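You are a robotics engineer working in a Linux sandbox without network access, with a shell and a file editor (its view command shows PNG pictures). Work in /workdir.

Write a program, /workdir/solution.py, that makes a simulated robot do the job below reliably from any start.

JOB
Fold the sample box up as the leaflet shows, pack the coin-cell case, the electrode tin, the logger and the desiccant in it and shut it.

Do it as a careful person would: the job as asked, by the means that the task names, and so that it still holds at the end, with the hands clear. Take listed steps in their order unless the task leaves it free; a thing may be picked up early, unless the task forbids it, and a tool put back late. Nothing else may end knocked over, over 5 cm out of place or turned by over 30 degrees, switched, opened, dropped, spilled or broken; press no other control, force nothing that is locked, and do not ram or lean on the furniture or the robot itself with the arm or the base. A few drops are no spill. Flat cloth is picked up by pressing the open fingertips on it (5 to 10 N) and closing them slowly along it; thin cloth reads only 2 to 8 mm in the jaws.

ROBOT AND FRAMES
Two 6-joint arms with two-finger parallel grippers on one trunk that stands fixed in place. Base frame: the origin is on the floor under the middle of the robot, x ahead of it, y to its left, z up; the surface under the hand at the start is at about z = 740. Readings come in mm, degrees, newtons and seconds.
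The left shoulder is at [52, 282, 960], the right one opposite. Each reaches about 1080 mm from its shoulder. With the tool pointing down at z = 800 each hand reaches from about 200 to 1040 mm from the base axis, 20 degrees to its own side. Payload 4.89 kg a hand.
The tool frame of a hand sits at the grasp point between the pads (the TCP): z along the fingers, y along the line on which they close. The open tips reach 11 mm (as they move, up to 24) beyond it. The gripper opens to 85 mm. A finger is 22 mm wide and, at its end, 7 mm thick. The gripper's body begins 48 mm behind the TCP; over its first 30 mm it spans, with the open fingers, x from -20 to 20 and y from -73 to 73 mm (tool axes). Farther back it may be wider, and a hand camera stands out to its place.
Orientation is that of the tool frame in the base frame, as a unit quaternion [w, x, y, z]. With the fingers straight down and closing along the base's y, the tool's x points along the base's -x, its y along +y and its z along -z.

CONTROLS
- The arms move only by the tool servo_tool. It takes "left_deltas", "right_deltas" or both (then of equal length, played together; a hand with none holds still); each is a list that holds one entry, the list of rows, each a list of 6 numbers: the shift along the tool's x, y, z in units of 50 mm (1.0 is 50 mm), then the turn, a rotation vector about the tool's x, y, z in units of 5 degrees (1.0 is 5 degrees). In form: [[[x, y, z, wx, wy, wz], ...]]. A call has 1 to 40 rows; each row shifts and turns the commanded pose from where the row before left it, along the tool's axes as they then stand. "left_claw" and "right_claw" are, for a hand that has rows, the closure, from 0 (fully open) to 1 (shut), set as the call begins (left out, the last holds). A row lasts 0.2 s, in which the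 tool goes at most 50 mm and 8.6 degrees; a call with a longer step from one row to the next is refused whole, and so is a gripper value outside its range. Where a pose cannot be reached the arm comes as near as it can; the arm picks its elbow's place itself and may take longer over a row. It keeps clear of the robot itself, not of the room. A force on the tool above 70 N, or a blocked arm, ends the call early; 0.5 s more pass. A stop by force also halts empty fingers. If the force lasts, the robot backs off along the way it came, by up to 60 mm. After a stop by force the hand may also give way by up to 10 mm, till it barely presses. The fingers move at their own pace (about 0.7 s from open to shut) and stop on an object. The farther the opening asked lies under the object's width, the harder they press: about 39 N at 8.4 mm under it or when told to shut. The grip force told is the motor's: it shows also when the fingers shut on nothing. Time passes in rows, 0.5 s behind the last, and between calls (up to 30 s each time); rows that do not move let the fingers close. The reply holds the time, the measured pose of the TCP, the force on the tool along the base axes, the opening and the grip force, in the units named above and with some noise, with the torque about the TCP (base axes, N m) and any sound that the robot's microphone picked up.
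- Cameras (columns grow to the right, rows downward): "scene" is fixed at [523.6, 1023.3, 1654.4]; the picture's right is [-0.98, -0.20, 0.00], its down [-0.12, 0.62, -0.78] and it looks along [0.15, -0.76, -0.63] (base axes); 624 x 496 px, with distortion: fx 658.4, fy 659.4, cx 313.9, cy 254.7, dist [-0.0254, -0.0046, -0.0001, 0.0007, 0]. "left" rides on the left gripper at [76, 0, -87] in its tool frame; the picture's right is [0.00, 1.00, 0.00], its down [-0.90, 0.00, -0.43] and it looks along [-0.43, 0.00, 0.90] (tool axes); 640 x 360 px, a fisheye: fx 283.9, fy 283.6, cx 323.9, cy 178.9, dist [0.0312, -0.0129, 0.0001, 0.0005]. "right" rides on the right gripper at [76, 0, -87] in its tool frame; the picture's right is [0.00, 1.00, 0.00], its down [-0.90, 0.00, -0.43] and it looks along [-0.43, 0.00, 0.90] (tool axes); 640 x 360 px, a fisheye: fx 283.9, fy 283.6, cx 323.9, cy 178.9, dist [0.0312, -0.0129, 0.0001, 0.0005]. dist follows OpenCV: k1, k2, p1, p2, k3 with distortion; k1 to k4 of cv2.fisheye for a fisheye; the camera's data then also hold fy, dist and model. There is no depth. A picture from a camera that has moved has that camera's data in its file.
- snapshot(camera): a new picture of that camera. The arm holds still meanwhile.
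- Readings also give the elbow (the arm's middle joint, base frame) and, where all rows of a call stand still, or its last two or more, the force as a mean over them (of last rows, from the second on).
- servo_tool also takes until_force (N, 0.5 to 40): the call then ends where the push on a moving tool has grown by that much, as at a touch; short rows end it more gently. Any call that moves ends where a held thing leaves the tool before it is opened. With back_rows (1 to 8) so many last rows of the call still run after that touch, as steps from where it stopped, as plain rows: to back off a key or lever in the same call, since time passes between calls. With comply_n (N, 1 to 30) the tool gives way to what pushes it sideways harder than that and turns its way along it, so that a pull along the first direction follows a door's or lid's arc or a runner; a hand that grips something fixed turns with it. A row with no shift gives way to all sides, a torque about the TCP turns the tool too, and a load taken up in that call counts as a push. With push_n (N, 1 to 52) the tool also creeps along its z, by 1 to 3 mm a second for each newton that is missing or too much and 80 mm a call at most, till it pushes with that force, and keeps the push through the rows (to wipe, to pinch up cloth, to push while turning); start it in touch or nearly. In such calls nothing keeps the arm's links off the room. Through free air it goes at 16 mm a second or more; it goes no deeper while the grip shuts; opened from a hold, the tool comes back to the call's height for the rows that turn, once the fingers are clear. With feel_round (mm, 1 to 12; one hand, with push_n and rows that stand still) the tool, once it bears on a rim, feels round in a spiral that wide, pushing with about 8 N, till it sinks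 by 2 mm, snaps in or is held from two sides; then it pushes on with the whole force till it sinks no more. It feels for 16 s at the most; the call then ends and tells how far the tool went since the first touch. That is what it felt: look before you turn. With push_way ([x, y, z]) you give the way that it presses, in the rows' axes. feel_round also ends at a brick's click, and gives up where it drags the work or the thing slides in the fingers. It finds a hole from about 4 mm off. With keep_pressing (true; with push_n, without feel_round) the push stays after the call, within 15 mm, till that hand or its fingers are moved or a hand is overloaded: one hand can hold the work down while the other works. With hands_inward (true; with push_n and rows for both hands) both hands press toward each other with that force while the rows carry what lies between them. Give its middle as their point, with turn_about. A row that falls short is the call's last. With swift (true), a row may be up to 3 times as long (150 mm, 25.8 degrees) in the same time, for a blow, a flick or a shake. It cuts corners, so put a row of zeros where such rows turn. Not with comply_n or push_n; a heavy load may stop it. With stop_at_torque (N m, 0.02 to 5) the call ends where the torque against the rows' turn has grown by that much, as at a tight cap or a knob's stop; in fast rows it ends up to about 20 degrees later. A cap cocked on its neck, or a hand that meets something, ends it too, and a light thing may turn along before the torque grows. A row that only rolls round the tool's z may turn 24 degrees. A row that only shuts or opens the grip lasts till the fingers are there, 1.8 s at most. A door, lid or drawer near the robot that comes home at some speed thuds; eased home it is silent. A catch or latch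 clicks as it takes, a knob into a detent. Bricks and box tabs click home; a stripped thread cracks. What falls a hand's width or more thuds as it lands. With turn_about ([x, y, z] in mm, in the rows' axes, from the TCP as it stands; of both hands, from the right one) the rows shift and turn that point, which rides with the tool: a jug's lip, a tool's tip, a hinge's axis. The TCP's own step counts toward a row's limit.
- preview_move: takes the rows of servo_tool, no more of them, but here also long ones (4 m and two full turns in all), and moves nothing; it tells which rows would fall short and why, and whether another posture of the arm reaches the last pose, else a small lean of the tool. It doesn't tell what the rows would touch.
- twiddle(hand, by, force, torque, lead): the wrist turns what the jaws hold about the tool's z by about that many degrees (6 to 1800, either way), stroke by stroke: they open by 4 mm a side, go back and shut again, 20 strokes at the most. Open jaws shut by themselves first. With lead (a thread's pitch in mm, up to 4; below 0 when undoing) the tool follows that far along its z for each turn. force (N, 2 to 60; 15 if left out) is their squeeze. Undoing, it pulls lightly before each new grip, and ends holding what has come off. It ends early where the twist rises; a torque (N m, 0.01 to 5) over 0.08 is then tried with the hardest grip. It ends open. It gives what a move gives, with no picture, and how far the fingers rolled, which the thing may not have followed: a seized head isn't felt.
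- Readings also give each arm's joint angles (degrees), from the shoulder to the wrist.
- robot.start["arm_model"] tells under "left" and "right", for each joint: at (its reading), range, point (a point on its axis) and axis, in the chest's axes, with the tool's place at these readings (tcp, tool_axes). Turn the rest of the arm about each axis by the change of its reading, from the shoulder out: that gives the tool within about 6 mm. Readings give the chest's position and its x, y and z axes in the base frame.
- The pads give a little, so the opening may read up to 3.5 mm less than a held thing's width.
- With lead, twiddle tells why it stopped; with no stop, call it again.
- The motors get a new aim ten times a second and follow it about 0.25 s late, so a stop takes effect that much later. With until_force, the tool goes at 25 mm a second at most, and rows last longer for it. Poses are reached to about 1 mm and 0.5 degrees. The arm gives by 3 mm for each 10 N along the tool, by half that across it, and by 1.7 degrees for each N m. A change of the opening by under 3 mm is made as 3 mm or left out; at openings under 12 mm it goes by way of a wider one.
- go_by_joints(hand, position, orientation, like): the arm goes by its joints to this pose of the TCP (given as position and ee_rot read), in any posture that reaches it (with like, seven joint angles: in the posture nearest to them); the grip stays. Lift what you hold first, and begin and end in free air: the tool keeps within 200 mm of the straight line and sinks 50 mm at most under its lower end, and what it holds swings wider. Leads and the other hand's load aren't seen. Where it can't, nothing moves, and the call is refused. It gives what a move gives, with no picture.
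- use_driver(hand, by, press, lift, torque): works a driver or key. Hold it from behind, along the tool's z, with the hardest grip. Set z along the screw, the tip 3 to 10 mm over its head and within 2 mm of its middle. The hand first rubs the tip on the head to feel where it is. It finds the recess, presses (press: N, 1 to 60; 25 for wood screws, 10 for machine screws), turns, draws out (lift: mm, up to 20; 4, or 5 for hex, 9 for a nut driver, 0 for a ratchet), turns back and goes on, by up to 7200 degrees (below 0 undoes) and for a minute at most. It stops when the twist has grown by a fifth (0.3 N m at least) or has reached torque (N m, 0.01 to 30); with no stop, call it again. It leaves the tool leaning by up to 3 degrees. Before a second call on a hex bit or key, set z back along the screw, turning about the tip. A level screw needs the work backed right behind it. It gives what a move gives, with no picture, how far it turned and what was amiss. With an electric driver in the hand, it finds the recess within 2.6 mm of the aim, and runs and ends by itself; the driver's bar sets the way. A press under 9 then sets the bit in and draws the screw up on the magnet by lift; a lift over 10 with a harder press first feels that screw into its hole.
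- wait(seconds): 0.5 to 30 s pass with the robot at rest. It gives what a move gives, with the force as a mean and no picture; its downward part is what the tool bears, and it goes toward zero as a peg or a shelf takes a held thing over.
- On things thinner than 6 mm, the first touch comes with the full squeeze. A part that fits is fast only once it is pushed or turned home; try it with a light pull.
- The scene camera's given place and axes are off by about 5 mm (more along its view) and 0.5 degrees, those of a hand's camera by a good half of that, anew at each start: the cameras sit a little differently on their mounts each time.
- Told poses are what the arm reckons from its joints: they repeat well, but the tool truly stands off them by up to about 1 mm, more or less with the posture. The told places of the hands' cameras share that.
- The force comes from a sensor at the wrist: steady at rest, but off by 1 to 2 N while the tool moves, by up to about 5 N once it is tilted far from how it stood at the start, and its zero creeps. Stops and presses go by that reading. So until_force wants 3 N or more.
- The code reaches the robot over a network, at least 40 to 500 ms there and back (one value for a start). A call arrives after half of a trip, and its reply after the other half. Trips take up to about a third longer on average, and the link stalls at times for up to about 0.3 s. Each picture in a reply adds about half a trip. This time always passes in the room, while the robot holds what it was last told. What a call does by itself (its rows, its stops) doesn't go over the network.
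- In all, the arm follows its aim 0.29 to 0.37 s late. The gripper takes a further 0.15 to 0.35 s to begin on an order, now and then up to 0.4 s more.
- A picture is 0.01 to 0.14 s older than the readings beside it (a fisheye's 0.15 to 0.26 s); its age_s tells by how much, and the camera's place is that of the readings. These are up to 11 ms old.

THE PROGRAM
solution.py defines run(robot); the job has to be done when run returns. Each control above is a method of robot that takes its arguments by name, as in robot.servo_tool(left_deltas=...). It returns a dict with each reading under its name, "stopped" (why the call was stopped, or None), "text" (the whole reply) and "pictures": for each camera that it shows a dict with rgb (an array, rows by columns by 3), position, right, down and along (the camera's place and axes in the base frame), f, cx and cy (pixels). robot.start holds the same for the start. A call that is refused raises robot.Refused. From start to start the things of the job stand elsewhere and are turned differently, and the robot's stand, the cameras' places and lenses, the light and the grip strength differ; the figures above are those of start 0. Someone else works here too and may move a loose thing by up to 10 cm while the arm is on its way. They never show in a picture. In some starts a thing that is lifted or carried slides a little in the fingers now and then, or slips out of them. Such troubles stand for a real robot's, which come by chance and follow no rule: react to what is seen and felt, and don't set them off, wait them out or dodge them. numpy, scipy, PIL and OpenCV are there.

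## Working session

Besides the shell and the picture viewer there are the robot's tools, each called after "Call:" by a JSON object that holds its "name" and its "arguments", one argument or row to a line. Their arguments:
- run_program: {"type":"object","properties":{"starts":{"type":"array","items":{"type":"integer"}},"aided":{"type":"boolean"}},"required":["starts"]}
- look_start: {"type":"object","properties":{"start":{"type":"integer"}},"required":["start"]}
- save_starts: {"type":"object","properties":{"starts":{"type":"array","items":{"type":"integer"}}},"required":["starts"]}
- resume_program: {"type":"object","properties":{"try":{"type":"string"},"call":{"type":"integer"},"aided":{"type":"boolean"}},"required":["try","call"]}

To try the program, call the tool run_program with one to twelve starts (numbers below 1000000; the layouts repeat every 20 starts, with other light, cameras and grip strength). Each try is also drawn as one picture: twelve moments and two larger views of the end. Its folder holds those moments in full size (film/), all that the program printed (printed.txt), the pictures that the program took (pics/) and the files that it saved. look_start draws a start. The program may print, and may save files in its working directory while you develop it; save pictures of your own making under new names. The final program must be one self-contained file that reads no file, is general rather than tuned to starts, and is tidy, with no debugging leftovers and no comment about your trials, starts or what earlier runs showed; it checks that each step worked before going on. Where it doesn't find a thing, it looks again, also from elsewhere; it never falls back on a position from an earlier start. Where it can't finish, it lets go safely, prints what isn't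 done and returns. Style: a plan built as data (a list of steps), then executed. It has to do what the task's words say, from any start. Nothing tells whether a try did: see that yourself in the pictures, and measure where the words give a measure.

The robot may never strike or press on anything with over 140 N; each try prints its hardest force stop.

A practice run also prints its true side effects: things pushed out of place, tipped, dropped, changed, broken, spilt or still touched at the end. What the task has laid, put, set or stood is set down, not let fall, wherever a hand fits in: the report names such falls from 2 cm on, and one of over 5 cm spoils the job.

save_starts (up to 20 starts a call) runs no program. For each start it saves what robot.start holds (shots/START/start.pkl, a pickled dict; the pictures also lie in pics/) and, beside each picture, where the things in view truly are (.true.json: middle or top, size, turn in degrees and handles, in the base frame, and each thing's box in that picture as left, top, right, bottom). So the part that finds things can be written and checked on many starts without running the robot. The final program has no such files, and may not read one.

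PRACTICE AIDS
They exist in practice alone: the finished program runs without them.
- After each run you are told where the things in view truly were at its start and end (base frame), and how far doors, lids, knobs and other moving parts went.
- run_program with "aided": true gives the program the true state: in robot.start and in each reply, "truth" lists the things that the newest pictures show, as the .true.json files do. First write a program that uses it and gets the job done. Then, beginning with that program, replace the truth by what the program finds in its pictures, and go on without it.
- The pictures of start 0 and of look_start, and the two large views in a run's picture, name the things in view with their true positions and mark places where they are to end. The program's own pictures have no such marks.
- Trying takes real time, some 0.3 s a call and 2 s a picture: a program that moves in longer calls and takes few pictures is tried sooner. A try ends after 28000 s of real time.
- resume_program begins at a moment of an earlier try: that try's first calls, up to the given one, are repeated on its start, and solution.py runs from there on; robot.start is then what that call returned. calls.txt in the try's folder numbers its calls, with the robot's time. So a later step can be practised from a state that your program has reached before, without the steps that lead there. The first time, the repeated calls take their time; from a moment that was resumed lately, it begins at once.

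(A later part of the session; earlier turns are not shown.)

```bash
cd /workdir/dev; cat mock.py runmock.py t13.py; cat trueposes.json
```

```text
"""Own rough model of the blank and two floating grippers, for checking paths."""
import numpy as np, mujoco, cv2
from scipy.spatial.transform import Rotation as Rot
T=2.8
def mirror(p): return [(-x,y) for x,y in p]
def rect(x0,x1,y0,y1): return [(x0,y0),(x1,y0),(x1,y1),(x0,y1)]
ear=[(87.5,87.5),(133,87.5),(133,126),(123,144.5),(87.5,144.5)]
wing=[(81.5,148.5),(92,153),(104,164),(114,180),(121.5,194),(121.5,286),(81.5,302)]
PANELS={ # name: parent, pivot, axis, length, polygons
 'right side':(None,(84,0),(0,-1,0),172,[rect(85.5,135,-86,86)]),
 'left side':(None,(-84,0),(0,1,0),172,[rect(-135,-85.5,-86,86)]),
 'right back ear':('right side',(110,85.8),(1,0,0),46,[ear]),
 'left back ear':('left side',(-110,85.8),(1,0,0),46,[mirror(ear)]),
 'right front ear':('right side',(110,-85.8),(-1,0,0),46,[[(x,-y) for x,y in ear]]),
 'left front ear':('left side',(-110,-85.8),(-1,0,0),46,[[(-x,-y) for x,y in ear]]),
 'front wall':(None,(0,-89),(-1,0,0),168,[rect(-84,84,-140,-89)]),
 'wall top':('front wall',(0,-140),(-1,0,0),162,[rect(-81,81,-146.7,-140)]),
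 'inner wall':('wall top',(0,-146.7),(-1,0,0),162,[[(-81,-146.7),(81,-146.7),(78,-195),(-78,-195)]]),
 'back wall':(None,(0,89),(1,0,0),168,[rect(-84,84,89,140.3)]),
 'lid':('back wall',(0,140.3),(1,0,0),160,[rect(-80,80,140.3,308.2)]),
 'lid flap':('lid',(0,308.2),(1,0,0),148,[[(-74,309.5),(74,309.5),(63,351),(-63,351)]]),
 'right lid wing':('lid',(79.6,224),(0,-1,0),154,[wing]),
 'left lid wing':('lid',(-79.6,224),(0,1,0),154,[mirror(wing)]),
}
ITEMS={'coin-cell case':(75,51,17),'electrode tin':(53,53,18),'logger':(66,34,16),'desiccant':(50,36,17)}
def tipz(gap): return np.interp(gap,[0,15,30,42,55,70,85],[23.8,23.8,23.2,22,20,16.3,11])
def build(box,items,mu):
    meshes=[]
    def geoms(name,polys,piv):
        s=''
        for i,p in enumerate(polys):
            v=[((x-piv[0])/1e3,(y-piv[1])/1e3,z/1e3) for x,y in p for z in (-T/2,T/2)]
            n=name.replace(' ','_')+str(i)
            meshes.append('<mesh name="%s" vertex="%s"/>'%(n,' '.join('%g %g %g'%q for q in v)))
            s+='<geom type="mesh" mesh="%s" density="190" friction="0.4" rgba=".8 .6 .35 1"/>'%n
        return s
    def kids(par,pp):
        s=''
        for n,(p,piv,ax,L,polys) in PANELS.items():
            if p==par:
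                s+='<body name="%s" pos="%g %g 0"><joint name="%s" axis="%g %g %g" armature="3e-5" damping="0.003" stiffness="1" range="-100 178"/>'%(n,(piv[0]-pp[0])/1e3,(piv[1]-pp[1])/1e3,n,*ax)+geoms(n,polys,piv)+kids(n,piv)+'</body>'
        return s
    b='<body name="box" pos="%g %g %g" euler="0 0 %g"><freejoint/><inertial pos="0 0 0" mass="0.03" diaginertia="1e-4 1e-4 2e-4"/>'%(box[0]/1e3,box[1]/1e3,.74+T/2e3,box[2])+geoms('base',[rect(-84,84,-89,89)],(0,0))+kids(None,(0,0))+'</body>'
    for n,(x,y,a) in items.items():
        s=np.array(ITEMS[n])/2e3
        g='type="cylinder" size="%g %g"'%(s[0],s[2]) if 'tin' in n else 'type="box" size="%g %g %g"'%tuple(s)
        b+='<body name="%s" pos="%g %g %g" euler="0 0 %g"><freejoint/><geom %s mass="0.03" friction="0.4" rgba=".2 .7 .3 1"/></body>'%(n,x/1e3,y/1e3,.74+s[2],a,g)
    for h,col in (('left','.3 .3 .6 1'),('right','.6 .25 .25 1')):
        ct='contype="2" conaffinity="1" rgba="%s" mass="0"'%col
        b+='<body name="%s" gravcomp="1"><joint name="%s" type="free" stiffness="2700" damping="60"/><inertial pos="0 0 0" mass="1" diaginertia="1 1 1"/>'%(h,h)
        for n,t,sz,ps in (('palm','box',(18,24,16),(0,0,-65)),('body','box',(19,42,12),(0,0,-84)),('cyl','cylinder',(39,70),(0,0,-168)),('block','box',(12,18,19),(-44,0,-101)),('cam','box',(17,20,16),(79,0,-98))):
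            b+='<geom name="%s_%s" type="%s" size="%s" pos="%s" friction="0.5" %s/>'%(h,n,t,' '.join('%g'%(v/1e3) for v in sz),' '.join('%g'%(v/1e3) for v in ps),ct)
        for sg in (1,-1):
            f='%s%d'%(h,sg)
            b+='<body name="%s" gravcomp="1"><joint name="%s" type="slide" axis="0 %d 0" damping="60" range="0 0.0426"/><joint name="%sz" type="slide" axis="0 0 1" stiffness="40000" damping="100"/><inertial pos="0 0 0" mass="0.2" diaginertia="1e-4 1e-4 1e-4"/>'%(f,f,sg,f)
            for n,sz,ps,fr in (('pad',(11,3.5,18.75),(0,3.5,-18.75),mu),('back',(10,3,17),(0,10,-23),.5),('kn',(13,13,5),(0,18,-48),.5),('link',(17,5,28),(0,45,-70),.5),('in',(18,5,28),(0,10,-75),.5)):
                b+='<geom name="%s_%s" type="box" size="%s" pos="%g %g %g" friction="%g" %s/>'%(f,n,' '.join('%g'%(v/1e3) for v in sz),ps[0]/1e3,sg*ps[1]/1e3,ps[2]/1e3,fr,ct)
            b+='</body>'
        b+='</body>'
    eq=''.join('<joint joint1="%s1" joint2="%s-1" solref="0.004 1"/>'%(h,h) for h in ('left','right'))
    act=''.join('<position joint="%s%d" kp="9000" forcerange="-39 39"/>'%(h,s) for h in ('left','right') for s in (1,-1))
    ex='<exclude body1="front wall" body2="inner wall"/>'+''.join('<exclude body1="box" body2="%s"/>'%n for n in ())
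    return '''<mujoco><option timestep="0.002" integrator="implicitfast" cone="elliptic" impratio="20" noslip_iterations="3"><flag midphase="disable"/></option>
<default><geom solref="0.004 1" solimp="0.97 0.995 0.001"/></default><asset>%s</asset>
<worldbody><geom name="table" type="plane" size="2 2 .1" pos="0 0 .74" friction="0.4" rgba=".4 .5 .6 1"/>%s</worldbody><equality>%s</equality><actuator>%s</actuator><contact>%s</contact></mujoco>'''%(''.join(meshes),b,eq,act,ex)
DOWN=np.array([[-1.,0,0],[0,1,0],[0,0,-1]])
class Refused(Exception): pass
class Robot:
    Refused=Refused
    def __init__(s,box=(535,-12,-0.5),items={},mu=0.55,fset=0.65,T0=1.25,pre={},heavy=0):
        s.heavy=heavy
        s.m=m=mujoco.MjModel.from_xml_string(build(box,items,mu)); s.d=d=mujoco.MjData(m)
        s.ga={h:m.joint(h+'1').qposadr[0] for h in ('left','right')}; s.drawn={}; s.items=items; m.geom_sameframe[:]=0; s.fset=fset
        s.names=list(PANELS); s.jid=np.array([m.joint(n).id for n in s.names]); s.qa=m.jnt_qposadr[s.jid]
        s.Ty=np.array([PANELS[n][3] for n in s.names])*T0*1e-3
        s.mx=np.zeros(len(s.names)); s.rest=np.zeros(len(s.names)); s.latched=False
        s.cmd={'left':(np.array([600.,250,1000]),DOWN),'right':(np.array([600.,-250,1000]),DOWN)}
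        s.gap={'left':85.,'right':85.}; s.want=dict(s.gap); s.hits={}; s.frames=[]; s.calls=0
        for h in s.cmd:
            s.aim(h,*s.cmd[h]); a=m.joint(h).qposadr[0]; d.qpos[a:a+7]=m.qpos_spring[a:a+7]
            for sg in (1,-1): d.joint('%s%d'%(h,sg)).qpos=0.0425; d.joint('%s%dz'%(h,sg)).qpos=0.011
        for n,(a,mx) in pre.items():
            i=s.names.index(n); d.qpos[s.qa[i]]=np.radians(a); s.rest[i]=a; s.mx[i]=mx
        s.hand={h:{g for g in range(m.ngeom) if (m.geom(g).name or '').startswith(h)} for h in s.cmd}
        s.tick(); s.start=s.reply(None)
    def aim(s,h,p,R):
        a=s.m.joint(h).qposadr[0]; q=Rot.from_matrix(R).as_quat(); s.m.qpos_spring[a:a+7]=np.r_[p/1e3,q[3],q[:3]]
    def tick(s,dt=0.01):
        m,d=s.m,s.d
        th=np.degrees(d.qpos[s.qa]); s.mx=np.maximum(s.mx,th)
        s.rest=np.maximum(s.rest,(s.fset-0.11)*np.maximum(s.mx-11,0))
        s.rest+=np.maximum(s.fset*(th-11)-s.rest,0)*dt/3
        m.jnt_stiffness[s.jid]=s.Ty/np.radians(np.maximum(s.mx-s.rest,10)); m.qpos_spring[s.qa]=np.radians(s.rest)
        i=s.names.index('front wall')
        if not s.latched and th[i]>86 and th[i+1]+th[i+2]>176: s.latched=True; s.sound=True
        if s.latched: m.jnt_stiffness[s.jid[i:i+3]]=20; m.qpos_spring[s.qa[i:i+3]]=np.pi/2
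        for k,h in enumerate(('left','right')):
            s.gap[h]+=np.clip(s.want[h]-s.gap[h],-120*dt,120*dt); d.ctrl[2*k:2*k+2]=s.gap[h]/2e3
            g=d.qpos[s.ga[h]]*2e3
            if abs(g-s.drawn.get(h,-9))<0.3: continue
            s.drawn[h]=g
            for sg in (1,-1):
                f='%s%d'%(h,sg); m.qpos_spring[m.joint(f+'z').qposadr[0]]=tipz(g)/1e3
                for n,a,b in (('link',(24,-50),(np.interp(g,[0,42,85],[56,62,63])-g/2,np.interp(g,[0,42,85],[-63,-75,-87])-tipz(g))),('in',(7,-47),(13-g/2,-80-tipz(g)))):
                    a,b=np.array(a,float),np.array(b,float); G=m.geom(f+'_'+n); c=(a+b)/2e3
                    G.pos[1:]=sg*c[0],c[1]; an=np.arctan2(b[0]-a[0],a[1]-b[1])*sg; G.quat[:]=np.cos(an/2),np.sin(an/2),0,0; G.size[2]=np.linalg.norm(b-a)/2e3
        held=max(s.force(h)[2] for h in s.cmd)>12
        if s.heavy: m.body_mass[m.body("box").id]=s.heavy
        m.dof_armature[[0,1,5]]=(300,300,3) if held else 0
        if s.heavy: m.dof_damping[[0,1,5]]=(200,60,3)
        if held: d.qvel[[0,1,5]]*=0.5
        mujoco.mj_step(m,d,int(round(dt*500)))
    def force(s,h):
        a=s.m.joint(h).qposadr[0]; v=s.m.joint(h).dofadr[0]
        return s.d.qfrc_constraint[v:v+3].copy()
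    def note(s):
        f=np.zeros(6); G=s.d.contact.geom
        for i in np.nonzero((s.m.geom_contype[G]==2).any(1))[0]:
            c=s.d.contact[int(i)]; i=int(i)
            for a,b in ((c.geom1,c.geom2),(c.geom2,c.geom1)):
                n=s.m.geom(a).name
                if n.startswith(('left','right')):
                    mujoco.mj_contactForce(s.m,s.d,i,f)
                    k=n[0]+':'+n.split('_')[1]+'>'+(s.m.body(s.m.geom_bodyid[b]).name.replace('world','table'))
                    if f[0]>0.3: s.hits[k]=max(s.hits.get(k,0),f[0])
    def reply(s,stopped):
        d=s.d; r={'stopped':stopped,'time':round(d.time,1),'pictures':{}}
        for h in s.cmd:
            r[h+'_position']=list(d.body(h).xpos*1e3); r[h+'_ee_rot']=list(d.body(h).xquat); r[h+'_contact_force']=list(s.force(h)); r[h+'_finger_gap']=d.joint(h+'1').qpos[0]*2e3
            r[h+'_grip_force']=abs(d.actuator_force[0 if h=='left' else 2]); r[h+'_torque']=[0,0,0]
        def yaw(b): R=b.xmat.reshape(3,3); return np.degrees(np.arctan2(R[1,0],R[0,0]))
        b=d.body('box'); r['truth']=[{'name':'sample box','centre':list(b.xpos*1e3),'yaw':yaw(b),'tilt':round(np.degrees(np.arccos(min(1,b.xmat[8]))))}]
        r['truth']+=[{'name':'sample box '+n,'now':np.degrees(d.qpos[a])} for n,a in zip(s.names,s.qa)]
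        r['truth']+=[{'name':n,'centre':list(d.body(n).xpos*1e3),'yaw':yaw(d.body(n))} for n in s.items]
        r['text']='time\n'+' '.join('%s:%.0f'%kv for kv in s.hits.items() if ':pad>' not in kv[0] and ':back>' not in kv[0] or kv[1]>25); s.hits={}
        if getattr(s,'sound',0): r['text']+=' sound: click'; s.sound=False
        s.calls+=1
        return r
    def idle(s,t):
        for i in range(int(t*100)):
            s.tick()
            if i%10==0: s.note()
    def wait(s,seconds): s.idle(seconds); return s.reply(None)
    def snapshot(s,camera): s.idle(.1); r=s.reply(None); r['pictures'][camera]=None; return r
    def servo_tool(s,left_deltas=None,right_deltas=None,left_claw=None,right_claw=None,until_force=None,**kw):
        rows={h:v[0] for h,v in (('left',left_deltas),('right',right_deltas)) if v}
        for h,c in (('left',left_claw),('right',right_claw)):
            if c is not None: s.want[h]=85*(1-c) if c<1 else -9
        f0={h:s.force(h) for h in rows}; stop=None
        for i in range(len(next(iter(rows.values())))):
            n=20; st={h:s.cmd[h] for h in rows}
            for h in rows:
                r=np.array(rows[h][i]); assert np.linalg.norm(r[:3])<=1.0001 and np.linalg.norm(r[3:])*5<=8.61 or np.linalg.norm(r[3:5])<1e-6 and abs(r[5])*5<=24 and np.linalg.norm(r[:3])<1e-6,r
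                if until_force: n=max(n,int(np.linalg.norm(r[:3])*200))
            for k in range(1,n+1):
                for h in rows:
                    r=np.array(rows[h][i])*k/n; p,R=st[h]
                    s.cmd[h]=(p+R@r[:3]*50,R@Rot.from_rotvec(np.radians(r[3:]*5)).as_matrix()); s.aim(h,*s.cmd[h])
                s.tick()
                if k%5==0: s.note()
                for h in rows:
                    if until_force and np.any(rows[h][i]) and np.linalg.norm(s.force(h)-f0[h])>until_force: stop='stopped: the force on the tool changed by as much as was asked'
                    elif np.linalg.norm(s.force(h))>70 and k%5==0: stop='stopped: FORCE'
                    if stop: s.cmd[h]=(s.d.body(h).xpos*1e3,s.cmd[h][1]); s.aim(h,*s.cmd[h]); break
                if stop: break
            if stop: break
        s.idle(0.9)
        return s.reply(stop)
    def view(s,eye,at,W=400,H=320,f=None,tag=''):
        eye,at=np.array(eye,float),np.array(at,float); z=at-eye; f=f or np.linalg.norm(z)*W/420; z/=np.linalg.norm(z); x=np.cross(z,[0,0,1]); x/=np.linalg.norm(x); y=np.cross(z,x)
        C=np.array([x,y,z]); zb=np.zeros((H,W)); gid=np.zeros((H,W),int); im=np.zeros((H,W,3))+[.4,.5,.6]; m,d=s.m,s.d
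        u,v=np.meshgrid((np.arange(W)-W/2)/f,(np.arange(H)-H/2)/f)
        from scipy.spatial import ConvexHull
        for g in range(1,m.ngeom):
            t=m.geom_type[g]; sz=m.geom_size[g]
            if t==6: V=np.array([[a,b,c] for a in (-1,1) for b in (-1,1) for c in (-1,1)])*sz
            elif t==5: V=np.array([[sz[0]*np.cos(a),sz[0]*np.sin(a),c*sz[1]] for a in np.arange(12)*np.pi/6 for c in (-1,1)])
            else: k=m.geom_dataid[g]; V=m.mesh_vert[m.mesh_vertadr[k]:][:m.mesh_vertnum[k]].astype(float)
            P=((V@d.geom_xmat[g].reshape(3,3).T+d.geom_xpos[g])*1e3-eye)@C.T
            if P[:,2].min()<20: continue
            hull=ConvexHull(P); uv=np.round((P[:,:2]/P[:,2:]*f+[W/2,H/2])*16).astype(np.int32)
            for tri,e in zip(hull.simplices,hull.equations):
                if e[3]<=0: continue
                mk=np.zeros((H,W),np.uint8); cv2.fillConvexPoly(mk,uv[tri],1,8,4); i=np.nonzero(mk)
                iz=np.minimum(-(e[0]*u[i]+e[1]*v[i]+e[2])/e[3],1/P[tri,2].min()); ok=iz>zb[i]; i=(i[0][ok],i[1][ok])
                zb[i]=iz[ok]; gid[i]=g; im[i]=m.geom_rgba[g][:3]*(0.5+0.5*abs((C.T@e[:3])@np.array([.3,.45,.84])))
        im[1:][gid[1:]!=gid[:-1]]*=.5; im[:,1:][gid[:,1:]!=gid[:,:-1]]*=.5
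        im=(im*255).astype(np.uint8); cv2.putText(im,tag,(4,14),0,.45,(255,255,0),1); s.frames.append(im)
    def sheet(s,path,n=4):
        fr=s.frames+[s.frames[0]*0]*(-len(s.frames)%n)
        cv2.imwrite(path,np.vstack([np.hstack(fr[i:i+n]) for i in range(0,len(fr),n)])[...,::-1])
import sys,time,mock
src=''.join(open(f).read() for f in sys.argv[1:])
g={}; exec(compile(src,'sol','exec'),g)
t=time.time(); r=mock.Robot(**g.get('MOCK',{}))
try: g['run'](r)
finally:
    print('sim',round(r.d.time,1),'calls',r.calls,'real',round(time.time()-t,1))
    if r.frames: r.sheet('../pics/mock.png')
MOCK=dict(heavy=0.5,pre={'right side':(90,158),'left side':(90,158),'right front ear':(89,154),'left front ear':(89,154),'right back ear':(86,154),'left back ear':(86,154),'front wall':(90,90),'wall top':(90,90),'inner wall':(90,90),'right lid wing':(94,164),'left lid wing':(94,164),'lid flap':(51,104),'back wall':(36,78)})
def run(robot):
    b=Bot(robot); b.frame([535.34,-11.9],-0.487); b.snap('right'); b.true_frame(); b.angles(); b.show('start')
    close(b)
[[657.64, 31.27, 172.127], [483.17, -145.49, -9.868], [684.73, 108.27, -25.282], [604.04, 27.02, 179.153], [640.64, -40.92, 8.689], [754.76, -60.26, -26.986], [785.66, -38.92, 179.003], [549.6, 126.75, 159.868], [560.21, -33.83, -29.058], [711.0, -141.91, 2.352], [584.93, 15.71, 44.865], [655.02, 29.09, 29.502], [535.34, -11.9, -0.487], [643.74, 5.64, 22.061], [644.94, 81.11, 8.06], [594.93, 39.72, -27.152], [623.14, 7.6, 25.272], [553.12, 49.2, 30.243], [697.9, -115.08, 17.595], [800.06, 36.1, -11.992]]
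```

```bash
cd /workdir; ls runs | tail -5; ls runs/034_start12 runs/034_start12/pics; cat runs/034_start12/calls.txt | tail -30 | cut -c1-200; python3 - <<'E'
import pickle,json
st=pickle.load(open('shots/12/start.pkl','rb'))
print(st.keys()); print(st['text'][:1500]); print({k:v for k,v in st['pictures']['left'].items() if k!='rgb'})
print(json.dumps(st['arm_model'])[:3000])
E
```

```text
030_start12
031_start12
032_start12
033_start12
034_start12
runs/034_start12:
calls.txt
film
film.png
pics
printed.txt
solution.py

runs/034_start12/pics:
138_left.json
138_left.png
139_left.json
139_left.png
160_left.json
160_left.png
163_left.json
163_left.png
164_right.json
164_right.png
97 274.5 s servo_tool
98 274.6 s snapshot
99 279.2 s servo_tool
100 282.0 s servo_tool
101 287.0 s servo_tool
102 290.4 s servo_tool
103 290.4 s snapshot
104 290.6 s snapshot
105 293.2 s servo_tool
106 298.1 s servo_tool
107 303.9 s servo_tool
108 305.4 s servo_tool
109 307.6 s servo_tool
110 311.8 s servo_tool
111 313.5 s servo_tool
112 315.1 s servo_tool
113 316.4 s servo_tool
114 317.8 s servo_tool
115 319.6 s servo_tool
116 320.9 s servo_tool
117 322.3 s servo_tool
118 324.1 s servo_tool
119 327.8 s servo_tool
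120 330.4 s servo_tool
121 332.4 s servo_tool
122 333.7 s servo_tool
123 333.8 s snapshot
124 354.5 s wait
125 354.6 s snapshot
126 354.7 s snapshot
dict_keys(['stopped', 'text', 'time', 'left_position', 'left_ee_rot', 'left_contact_force', 'left_torque', 'left_finger_gap', 'left_grip_force', 'left_joint angles', 'left_elbow', 'right_position', 'right_ee_rot', 'right_contact_force', 'right_torque', 'right_finger_gap', 'right_grip_force', 'right_joint angles', 'right_elbow', 'chest position', 'chest axes', 'pictures', 'arm_model'])
time: 0.0
left_position: [612.7, 208.7, 1080.4]
left_ee_rot: [0.001, -0.001, 1.0, -0.001]
left_contact_force: [0.0, 0.0, 0.0]
left_torque: [0.0, 0.0, 0.0]
left_finger_gap: 85.2
left_grip_force: 0.0
left_joint angles: [7.8, 11.9, 0.0, 85.9, 97.9, 89.9, 7.9]
left_elbow: [145.9, 401.0, 1375.9]
right_position: [705.4, -355.1, 984.4]
right_ee_rot: [0.001, -0.001, 1.0, -0.002]
right_contact_force: [0.0, 0.0, 0.0]
right_torque: [0.0, 0.0, 0.0]
right_finger_gap: 85.2
right_grip_force: 0.2
right_joint angles: [-6.2, 22.6, 0.0, 86.2, 108.9, 90.2, -6.2]
right_elbow: [222.8, -429.9, 1351.9]
chest position: [0.1, 0.1, 960.1]
chest axes: [[1.0, 0.0004, 0.0], [-0.0004, 1.0, 0.0], [0.0, 0.0, 1.0]]
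{'position': array([ 535.8,  209.1, 1167.3]), 'right': array([-2.7e-03,  1.0e+00, -9.0e-04]), 'down': array([0.9021, 0.0028, 0.4314]), 'along': array([ 4.314e-01,  3.000e-04, -9.021e-01]), 'f': 283.9, 'cx': 323.9, 'cy': 178.9, 'fy': 283.6, 'dist': array([ 0.0312, -0.0129,  0.0001,  0.0005]), 'model': 'fisheye', 'age_s': 0.181}
{"left": {"at": [7.83, 11.93, 0.0, 85.91, 97.92, 89.95, 7.93], "range": [[-170.0, 170.0], [-95.0, 112.0], [0.0, 0.0], [2.0, 164.0], [-66.0, 273.0], [-170.0, 170.0], [-175.0, 175.0]], "point": [[60.0, 420.0, 0.0], [41.2, 283.3, 0.0], [41.2, 283.3, 0.0], [146.1, 401.1, 415.8], [530.8, 348.2, 362.3], [513.5, 222.4, 362.3], [612.7, 208.6, 262.4]], "axis": [[0.0, 0.0, -1.0], [0.1363, 0.9907, 0.0], [0.0, 0.0, 0.0], [0.1363, 0.9907, 0.0], [-0.1363, -0.9907, 0.0], [0.9907, -0.1363, 0.0012], [-0.0011, 0.0011, 1.0]], "slides": [false, false, false, false, false, false, false], "tcp": [612.8, 208.5, 120.4], "tool_axes": [[-1.0, -0.0017, -0.0011], [-0.0017, 1.0, -0.0011], [0.0011, -0.0011, -1.0]]}, "right": {"at": [-6.16, 22.56, 0.0, 86.23, 108.91, 90.16, -6.21], "range": [[-170.0, 170.0], [-95.0, 112.0], [0.0, 0.0], [2.0, 164.0], [-66.0, 273.0], [-170.0, 170.0], [-175.0, 175.0]], "point": [[60.0, -420.0, 0.0], [74.8, -282.8, 0.0], [74.8, -282.8, 0.0], [222.9, -430.5, 392.5], [591.9, -470.3, 266.2], [605.5, -344.1, 266.2], [705.1, -355.1, 166.4]], "axis": [[0.0, 0.0, 1.0], [0.1073, 0.9942, 0.0], [0.0, 0.0, 0.0], [0.1073, 0.9942, 0.0], [-0.1073, -0.9942, 0.0], [-0.9942, 0.1073, -0.0021], [0.0018, -0.003, -1.0]], "slides": [false, false, false, false, false, false, false], "tcp": [705.3, -355.5, 24.4], "tool_axes": [[-1.0, -0.0009, -0.0018], [-0.0009, 1.0, -0.003], [0.0018, -0.003, -1.0]]}}
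```

View /workdir/runs/034_start12/film.png

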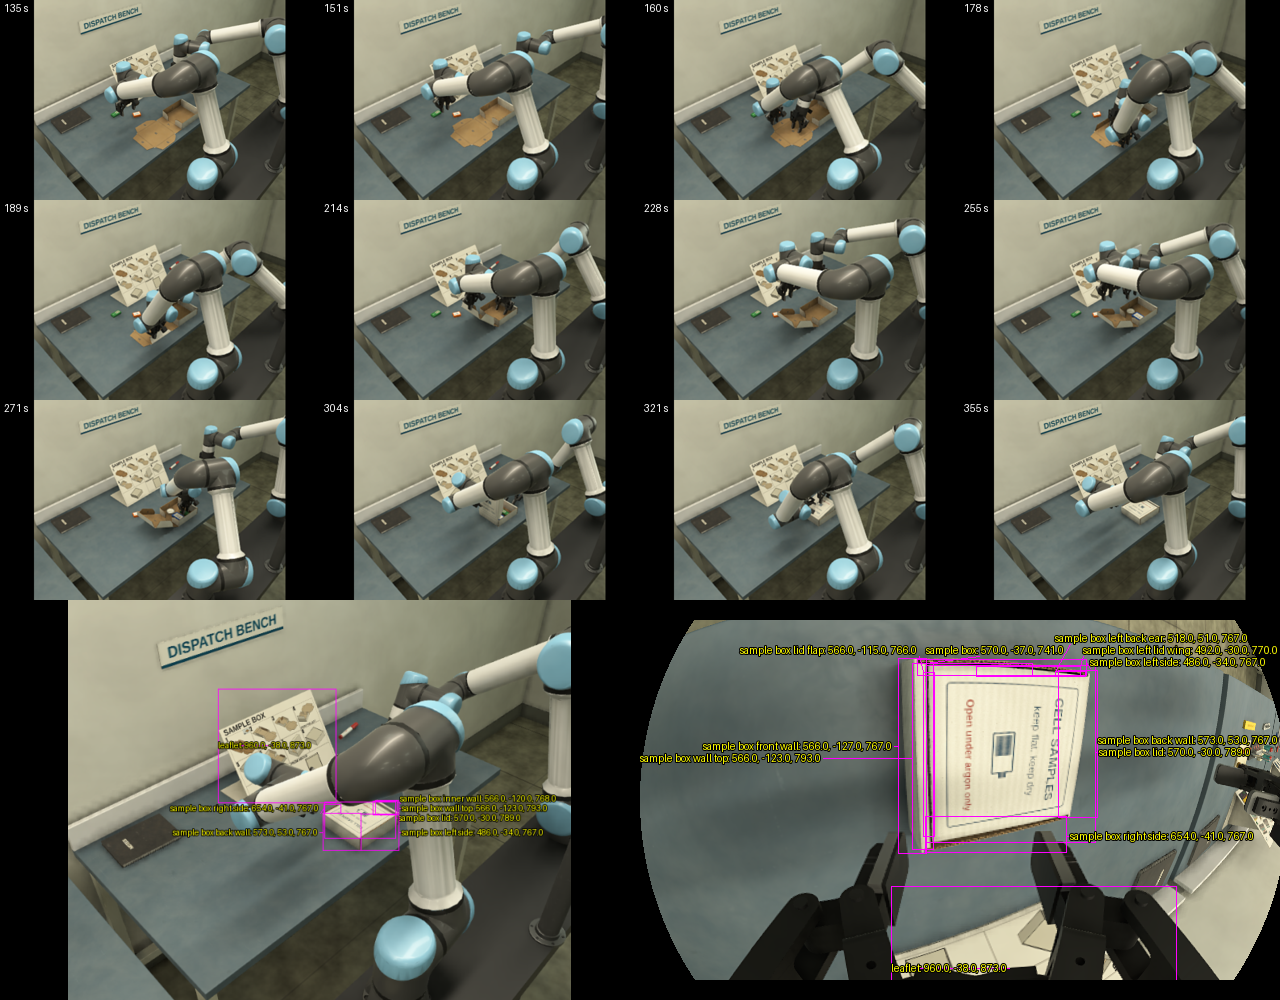

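```bash
cd /workdir; python3 - <<'E'
import cv2,numpy as np,glob,json
ims=[cv2.resize(cv2.imread(glob.glob('shots/%d/pics/*scene.png'%k)[0]),None,fx=.62,fy=.62,interpolation=cv2.INTER_AREA) for k in range(20)]
for k,i in enumerate(ims): cv2.putText(i,str(k),(5,20),0,.7,(0,255,255),2)
cv2.imwrite('pics/a.png',np.vstack([np.hstack(ims[i:i+5]) for i in range(0,20,5)]))
for k in range(20):
    T={}
    for f in glob.glob('shots/%d/pics/*.true.json'%k):
        for t in json.load(open(f))['things']: T[t['name']]=t
    if k==0: print(T.keys()); print(T['sample box']); print([v for n,v in T.items() if 'leaf' in n or 'bench' in n])
    print(k,' | '.join('%s %d,%d,%d'%(n[:8],*t.get('centre',t.get('top',[0,0]))[:2],t.get('yaw',0)) for n,t in T.items() if not n.startswith('sample box ')))
E
```

```text
dict_keys(['sample box', 'coin-cell case', 'sample box inside', 'electrode tin', 'logger', 'desiccant', 'sample box lid flap', 'sample box lid', 'sample box right lid wing', 'sample box left lid wing', 'sample box right front ear', 'sample box inner wall', 'sample box wall top', 'sample box front wall', 'sample box back wall', 'sample box right side'])
{'name': 'sample box', 'centre': [658.0, 31.0, 741.0], 'size': [168.0, 178.0, 3.0], 'yaw': 172.0, 'tilt': 0, 'foot_top_z': [740.0, 743.0], 'box': [124, 98, 235, 218]}
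[]
0 sample b 658,31,172 | coin-cel 860,-405,-54 | electrod 745,-360,150 | logger 619,370,14 | desiccan 927,316,-140
1 sample b 483,-145,-10 | coin-cel 618,-404,136 | electrod 465,-477,-110 | logger 663,262,87 | desiccan 617,384,125 | leaflet 840,-32,-77
2 sample b 685,108,-25 | coin-cel 772,-305,34 | electrod 544,-214,123 | logger 576,376,26 | desiccan 536,483,-28
3 sample b 604,27,179 | coin-cel 761,-311,156 | electrod 601,-392,-36 | logger 653,436,94 | desiccan 824,489,-36
4 sample b 641,-41,9 | coin-cel 770,-436,49 | electrod 626,-336,-100 | logger 909,290,-4 | desiccan 749,380,81
5 sample b 755,-60,-27 | coin-cel 825,-326,-63 | electrod 848,-450,-56 | logger 587,303,50 | desiccan 782,329,-129
6 sample b 786,-39,179 | coin-cel 819,-487,124 | electrod 672,-436,119 | logger 763,380,-83 | desiccan 800,241,-123
7 sample b 550,127,160 | coin-cel 700,-232,80 | electrod 551,-364,-139 | logger 633,546,148 | desiccan 654,469,-173
8 sample b 560,-34,-29 | coin-cel 703,-384,-143 | electrod 581,-486,-119 | logger 560,383,29 | desiccan 504,288,63
9 sample b 711,-142,2 | coin-cel 800,-454,-127 | electrod 605,-406,-94 | logger 746,277,46 | desiccan 586,335,73
10 sample b 585,16,45 | coin-cel 730,-366,-123 | electrod 464,-385,99 | logger 859,341,-36 | desiccan 615,363,-148
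11 sample b 655,29,30 | coin-cel 852,-208,99 | electrod 718,-229,-131 | logger 786,530,-12 | desiccan 815,343,111
12 sample b 535,-12,-1 | coin-cel 697,-307,79 | electrod 610,-288,47 | logger 853,273,90 | desiccan 751,183,65
13 sample b 644,6,22 | coin-cel 662,-271,-76 | electrod 584,-242,-93 | logger 642,444,94 | desiccan 738,236,44
14 sample b 645,81,8 | coin-cel 613,-293,7 | electrod 810,-171,140 | logger 632,491,-97 | desiccan 771,404,176
15 sample b 595,40,-27 | coin-cel 706,-323,-58 | electrod 553,-348,120 | logger 515,314,74 | desiccan 701,421,-130
16 sample b 623,8,25 | coin-cel 652,-409,-141 | electrod 480,-306,38 | logger 650,450,112 | desiccan 577,415,166 | leaflet 943,189,-76
17 sample b 553,49,30 | coin-cel 494,-249,140 | electrod 624,-412,-26 | logger 433,512,-150 | desiccan 579,372,-59
18 sample b 698,-115,18 | coin-cel 679,-512,67 | electrod 871,-390,48 | logger 708,279,7 | desiccan 544,374,-30
19 sample b 800,36,-12 | coin-cel 735,-304,-158 | electrod 818,-411,-40 | logger 877,435,88 | desiccan 701,395,-140
```

View /workdir/pics/a.png

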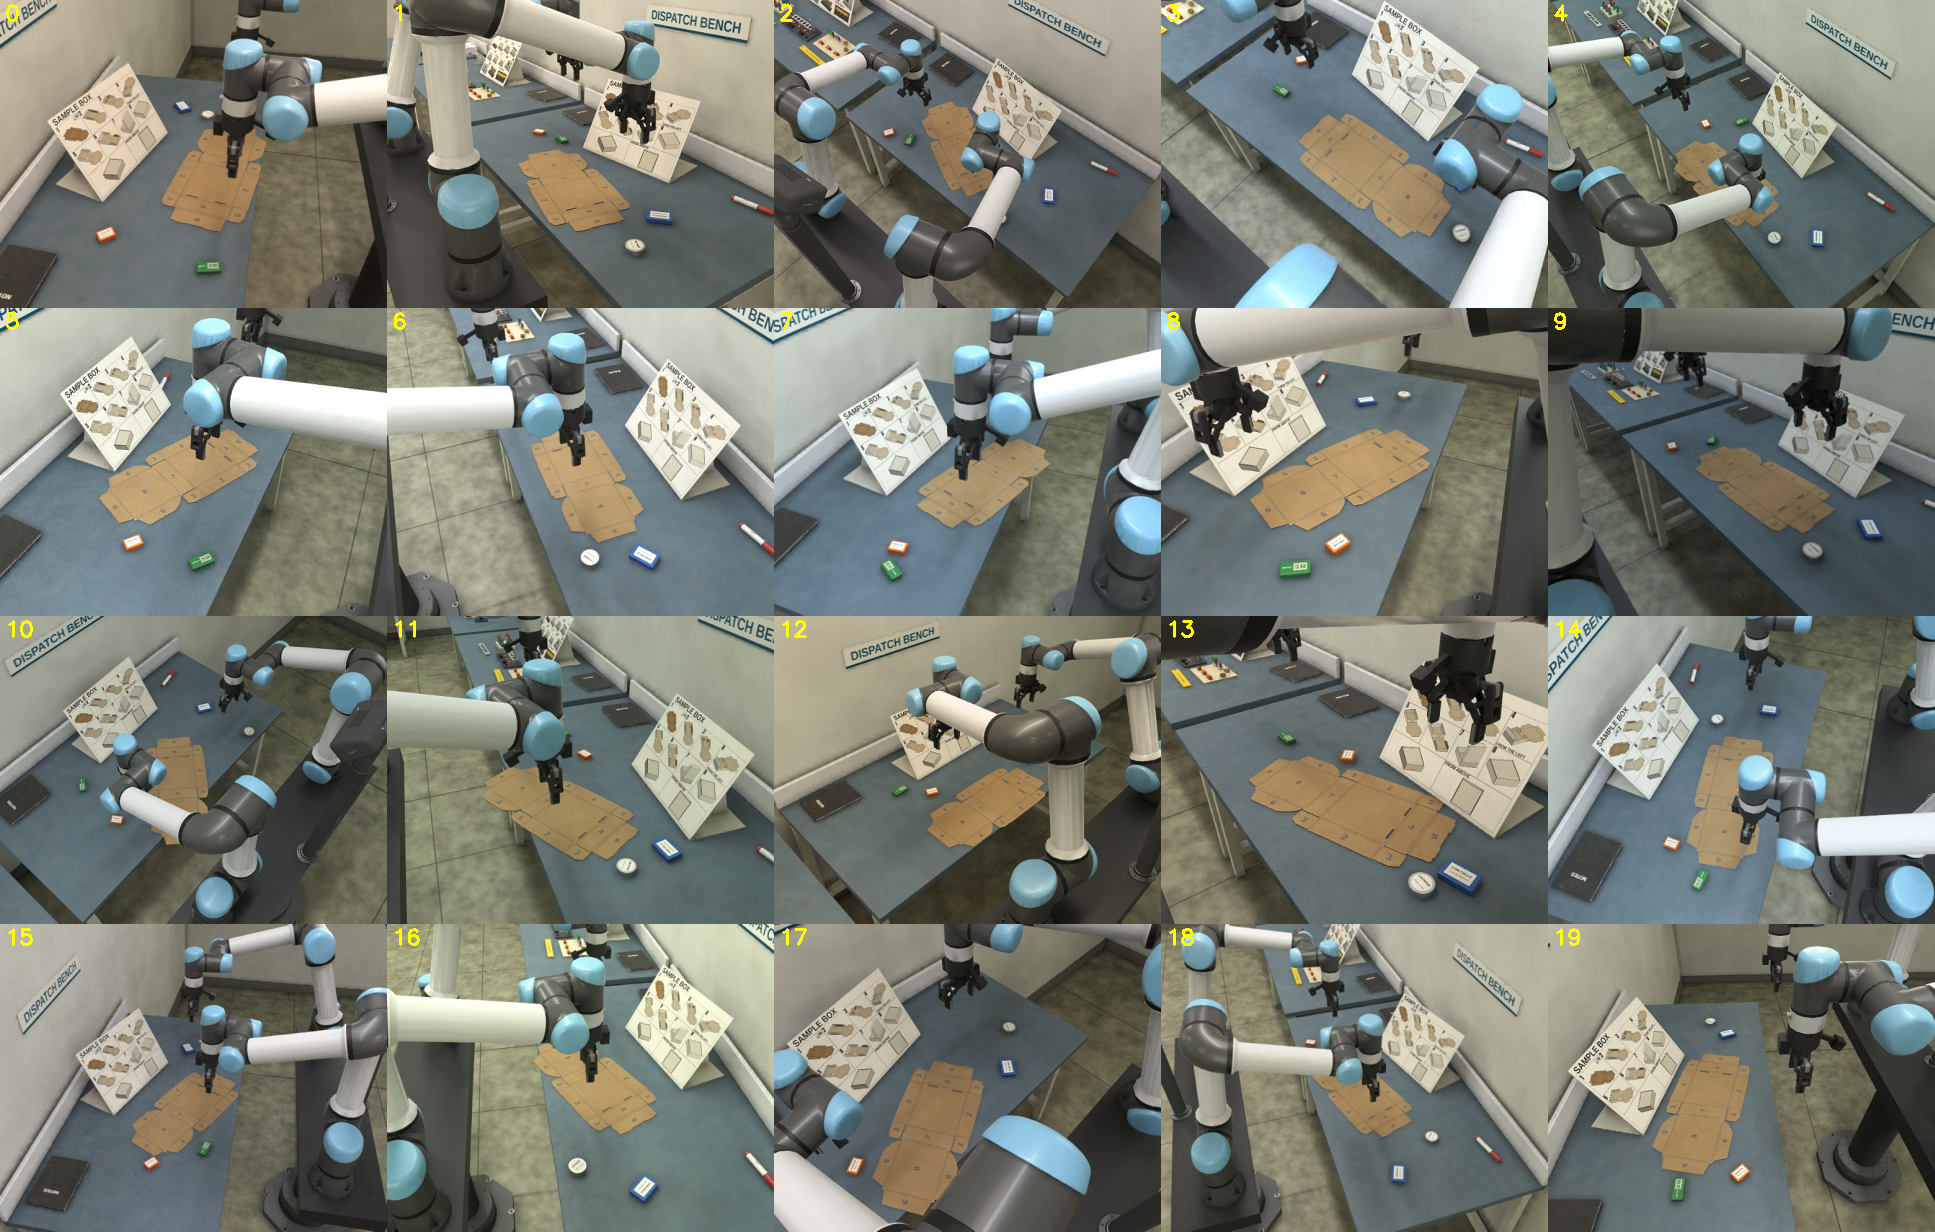

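```bash
cd /workdir; cat runs/*/printed.txt | grep -o -i -E "(stopped|out of reach|sound|heard|row [0-9]+|note)[^|]{0,260}" | sed -E 's/-?[0-9]+(\.[0-9]+)?/N/g' | cut -c1-300 | sort | uniq -c | sort -rn | head -30; cat runs/026_start12/printed.txt | cut -c1-220 | head -120
```

```text
     11 row N 
      8 stopped in row N (right hand): the held thing left the tool; the commanded pose is now the measured one
      4 stopped in row N (right hand): the force on the tool passed its limit at N N (the readings are from after the stop); the commanded pose is now the measured one stops so far: N, the hardest at N N
      2 stopped in row N (right hand): the force on the tool changed by as much as was asked; the commanded pose now lies on the row's line, as far along as the tool got
      2 stopped in row N (left hand): the held thing left the tool; the commanded pose is now the measured one stops so far: N, the hardest at N N
      2 heard: click, click
      1 stopped', 'text', 'time', 'left_position', 'left_ee_rot', 'left_contact_force', 'left_torque', 'left_finger_gap', 'left_grip_force', 'left_joint angles', 'left_elbow', 'right_position', 'right_ee_rot', 'right_contact_force', 'right_torque', 'right_finger_gap', 'right
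      1 stopped in row N (left hand): the held thing left the tool; the commanded pose is now the measured one
      1 stopped in row N (left hand): the force on the tool passed its limit at N N (the readings are from after the stop); the commanded pose is now the measured one stops so far: N, the hardest at N N
      1 out of reach, approached as far as the arm can: row N (row N: the arm would meet the other arm; short by N mm and N degrees)
press |r [-16.9 -34.2   3.8] e[ 1.1  0.8 17.8] a0.8 F[-6.2 -0.4 44.2] 
bite |l [146.9   7.1   0. ] e[7.1 1.  3. ] a1.3 F[20.2  0.1  2. ] 
   edge -0.9
over |l [62.2 29.  27.4] e[ 4.7 -1.   7. ] a1.1 F[10.8 -3.6 10.8] 
     box[-0.  1.  1.] y0 t0 RS=144 RBE=-17 RFE=-17 
143.90044372397824
over |l [56.8 29.1 18.9] e[ 1.5 -0.9  3.9] a0.5 F[ 6.  -3.   6.6] 
     box[-0.  1.  1.] y0 t0 RS=157 RBE=-67 RFE=-67 
     box[-0.  1.  1.] y0 t0 RS=90 RBE=-34 RFE=-34 
press |r [ 19.6 -35.1   2.9] e[ 1.6 -0.1 16.9] a0.3 F[-5.5 -0.4 38.3] 
bite |l [-146.2    3.9   -4. ] e[-6.3 -0.  -1. ] a1.3 F[-17.5  -1.6   3. ] 
   edge -1.7
over |l [-61.1  26.9  24.8] e[-3.6 -3.1  4.4] a0.5 F[-12.6  -5.7  13.2] 
     box[ 2. -0.  1.] y-1 t0 LS=145 RS=90 LBE=-21 RFE=-34 LFE=-21 RBE=-34 
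147.6573534192416
over |l [-56.1  28.2  17.6] e[-0.6 -1.8  1.9] a0.4 F[-6.6 -4.5  7.6] 
     box[ 2. -0.  1.] y-1 t0 LS=158 LBE=-68 RS=90 LFE=-68 RFE=-34 RBE=-33 
     box[ 2. -0.  1.] y-1 t0 RS=90 LS=90 RFE=-34 LBE=-35 LFE=-35 RBE=-33 
ear |l [-58.2  59.8  16.9] F[ 0.2 -0.2  0.6] 
     box[ 4. -2.  1.] y-2 t0 LBE=161 LS=82 RS=90 RFE=-33 LFE=-35 RBE=-33 
     box[ 4. -2.  1.] y-2 t0 LBE=91 RS=90 RFE=-33 LS=82 LFE=-35 
ear |l [58.3 60.4 16.8] F[-0.7  0.3  0.5] 
     box[ 3. -2.  1.] y-1 t0 RBE=147 RS=84 LS=82 RFE=-33 LBE=91 LFE=-35 
     box[ 3. -2.  1.] y-1 t0 RBE=83 RS=84 LS=82 RFE=-33 LFE=-35 LBE=91 
    back ears box[ 2. -2.  2.] y-1 t0 RBE=83 LBE=91 RS=84 RFE=-33 
press |l [ 1.9 24.3 -2. ] e[ 1.9 -0.7 12. ] a0.3 F[-2.9  1.9 31.1] 
ear |r [-57.  -60.5  17.5] F[1.2 0.  0. ] 
     box[ 2. -2.  1.] y-1 t0 LFE=155 LS=84 LBE=91 RBE=82 RS=84 RFE=-33 
     box[ 2. -2.  1.] y-1 t0 LFE=88 LBE=91 RBE=82 LS=83 RS=84 RFE=-33 
    nudged box[ 2. -2.  1.] y-1 t0 LBE=91 RBE=82 LS=90 RS=84 LFE=88 RFE=-33 
ear |r [ 56.6 -60.   17.7] F[-0.1 -0.3 -0.8] 
     box[ 2. -2.  1.] y-1 t0 RFE=152 RS=84 LBE=91 RBE=82 LS=90 LFE=88 
     box[ 2. -2.  1.] y-1 t0 RFE=86 LBE=91 RBE=82 LS=90 RS=84 LFE=88 
    nudged box[ 2. -2.  1.] y-1 t0 LBE=91 RBE=82 LS=90 RS=90 RFE=86 LFE=88 
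bite |r [   1.2 -209.    -0.2] e[ 0.1 -6.1  2.8] a1.1 F[  0.7 -16.7   5.6] 
   edge 1.1
crease |r [ -0.4 -56.7  63.9] e[-0.4  0.9  2.4] a0.3 F[0.9 0.2 2.5] 
     box[2. 1. 1.] y-1 t0 IW=12 WT=66 FW=90 LBE=91 RBE=82 LFE=90 RFE=90 LS=90 RS=89 
     box[2. 1. 1.] y-1 t0 IW=1 LBE=91 RBE=82 LS=90 RS=89 WT=34 FW=49 LFE=88 RFE=86 
up |r [ -1.  -83.7  57.5] F[-0.4 -0.6  2.4] 
     box[2. 0. 1.] y-1 t0 WT=43 IW=2 FW=88 LFE=90 LBE=91 RFE=89 RBE=82 LS=90 RS=88 
68 |r [ -0.6 -81.7  48.6] F[-0.8  0.1  4.5] 
     box[2. 0. 1.] y-1 t0 WT=62 IW=7 FW=87 LFE=89 RFE=89 LBE=91 RBE=82 LS=90 RS=88 
90 |r [ -0.4 -77.9  41.1] F[-0.9 -0.3  4.4] 
     box[2. 0. 1.] y-1 t0 WT=78 FW=90 IW=9 LFE=90 RFE=91 LBE=91 RBE=82 LS=90 RS=89 
130 |r [ -0.1 -69.   21.5] e[-0.1  0.2  1.7] a0.6 F[-0.1 -0.3  3.7] 
     box[2. 0. 1.] y-1 t0 WT=98 IW=26 FW=90 LFE=90 RFE=90 LBE=91 RBE=82 LS=90 RS=90 
(let go) |l [ 2.  27.2 -0.2] e[-1.1  0.3  2.2] a0.0 F[-2.8  0.7  5.8] |r [ -0.  -79.4  15. ] F[ 1.2  1.7 -0.1] stopped in row 2 (right hand): the held thing left the tool; the commanded pose is now the measured one
(let go) |l [ 2.3 27.1 -0.3] F[-1.4  1.7  2.5] |r [ -0.  -79.3  15.1] F[0.6 1.1 0.3] stopped in row 1 (right hand): the held thing left the tool; the commanded pose is now the measured one
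22 |r [ -0.1 -79.3  15.1] F[ 2.3  1.1 -0.9] 
     box[2. 0. 1.] y-1 t0 IW=62 FW=89 WT=97 LFE=90 RFE=90 LBE=91 RBE=82 LS=90 RS=90 
shut |r [ -0.5 -86.4  20.5] e[-0.5 -0.4 -2.5] a0.3 F[-0.9 -1.6 -8.8] 
     box[ 2. -1.  2.] y-1 t0 WT=71 IW=109 FW=90 LFE=90 RFE=90 LBE=91 RBE=82 LS=90 RS=90 
9.5
push |r [ -0.4 -86.4  18.5] e[-0.4  0.  15.5] a0.4 F[-10.1  -5.8  36.2]  heard: click, click
     box[2. 0. 1.] y-1 t0 WT=81 IW=100 FW=90 LFE=90 RFE=90 LBE=91 RBE=82 LS=90 RS=90 
9.5
     box[2. 0. 1.] y-1 t0 WT=81 IW=98 FW=90 LBE=91 RBE=82 LFE=90 RFE=90 LS=90 RS=90 
ridge |r [  0.1 -85.7  53.3] e[ 0.1  0.7 10.3] a0.2 F[-6.  -0.5 23.8] 
     box[2. 0. 1.] y-1 t0 WT=89 IW=90 FW=90 LBE=91 LFE=90 RFE=90 RBE=82 LS=90 RS=90 
     box[2. 0. 1.] y-1 t0 WT=89 LBE=91 RBE=82 LS=90 RS=90 IW=90 FW=89 LFE=90 RFE=90 
    tray box[2. 0. 1.] y-1 t0 WT=89 RS=90 RFE=90 IW=90 RBE=82 FW=89 LS=90 
press |r [-11.3 212.2   3.5] e[ 0.7  0.2 17.5] a0.6 F[-5.2 -3.8 35.5] 
bite |l [134.1 258.2   0.1] e[7.6 2.2 3.1] a1.7 F[21.   3.4  1.2] 
   edge -0.4
115 |l [ 81.4 268.6  29.7] e[1.7 0.6 1.4] a0.7 F[ 4.8 -2.4  0. ] 
     box[2. 1. 2.] y1 t0 RW=109 LBE=91 RBE=82 LS=90 RS=90 IW=90 
over |l [ 58.7 268.4  12.4] e[0.1 0.4 2.8] a0.4 F[ 0.6 -2.3  3.9] 
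     box[2. 1. 2.] y1 t0 RW=163 LBE=91 RBE=82 LS=90 RS=90 IW=90 
over |l [ 58.7 268.5  12.1] e[0.1 0.5 2.5] a0.4 F[ 0.7 -2.   3.4] 
     box[2. 1. 2.] y1 t0 RW=164 LBE=91 RBE=82 LS=90 RS=90 IW=90 
     box[2. 1. 2.] y1 t0 RW=95 LBE=91 RBE=82 LS=90 RS=90 IW=90 
press |r [ 12.6 211.7   3.1] e[ 0.6 -0.3 17.1] a0.5 F[-4.7 -4.4 33.6] 
bite |l [-138.8  254.8   -2.2] e[-12.4   0.8   0.8] a2.1 F[-30.6  -0.4   8.7] 
   edge 4.4
115 |l [-81.2 268.9  28.2] e[-1.5  0.9 -0.1] a0.0 F[-0.3 -0.3 -0.4] 
     box[ 7. -1.  2.] y1 t0 LW=1 RW=95 RBE=82 LBE=91 RS=90 LS=90 IW=90 
over |l [-59.6 269.7  10.2] e[-1.   1.7  0.6] a0.0 F[-0.1 -0.4  0.1] 
     box[ 7. -1.  2.] y1 t0 LW=1 RW=95 RBE=82 LBE=91 RS=90 LS=90 IW=90 
over |l [-59.5 269.7  10.3] e[-0.9  1.7  0.7] a0.1 F[-0.3 -0.4  0.2] 
     box[ 7. -1.  2.] y1 t0 LW=1 RW=95 RBE=82 LBE=91 RS=90 LS=90 IW=90 
     box[ 7. -1.  2.] y1 t0 RW=95 LW=1 RBE=82 LBE=91 RS=90 LS=90 IW=90 
Traceback (most recent call last):
  File "solution.py", line 246, in run
    wing(b,1); b.need(RW=70); wing(b,-1); b.need(LW=70); flap(b); b.need(FL=70)
                                          ~~~~~~^^^^^^^
  File "solution.py", line 99, in need
    for k,v in lim.items(): assert d.get(k,999)>v,(k,d.get(k))
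                                   ^^^^^^^^^^^^^^
AssertionError: ('LW', 0.9)
```

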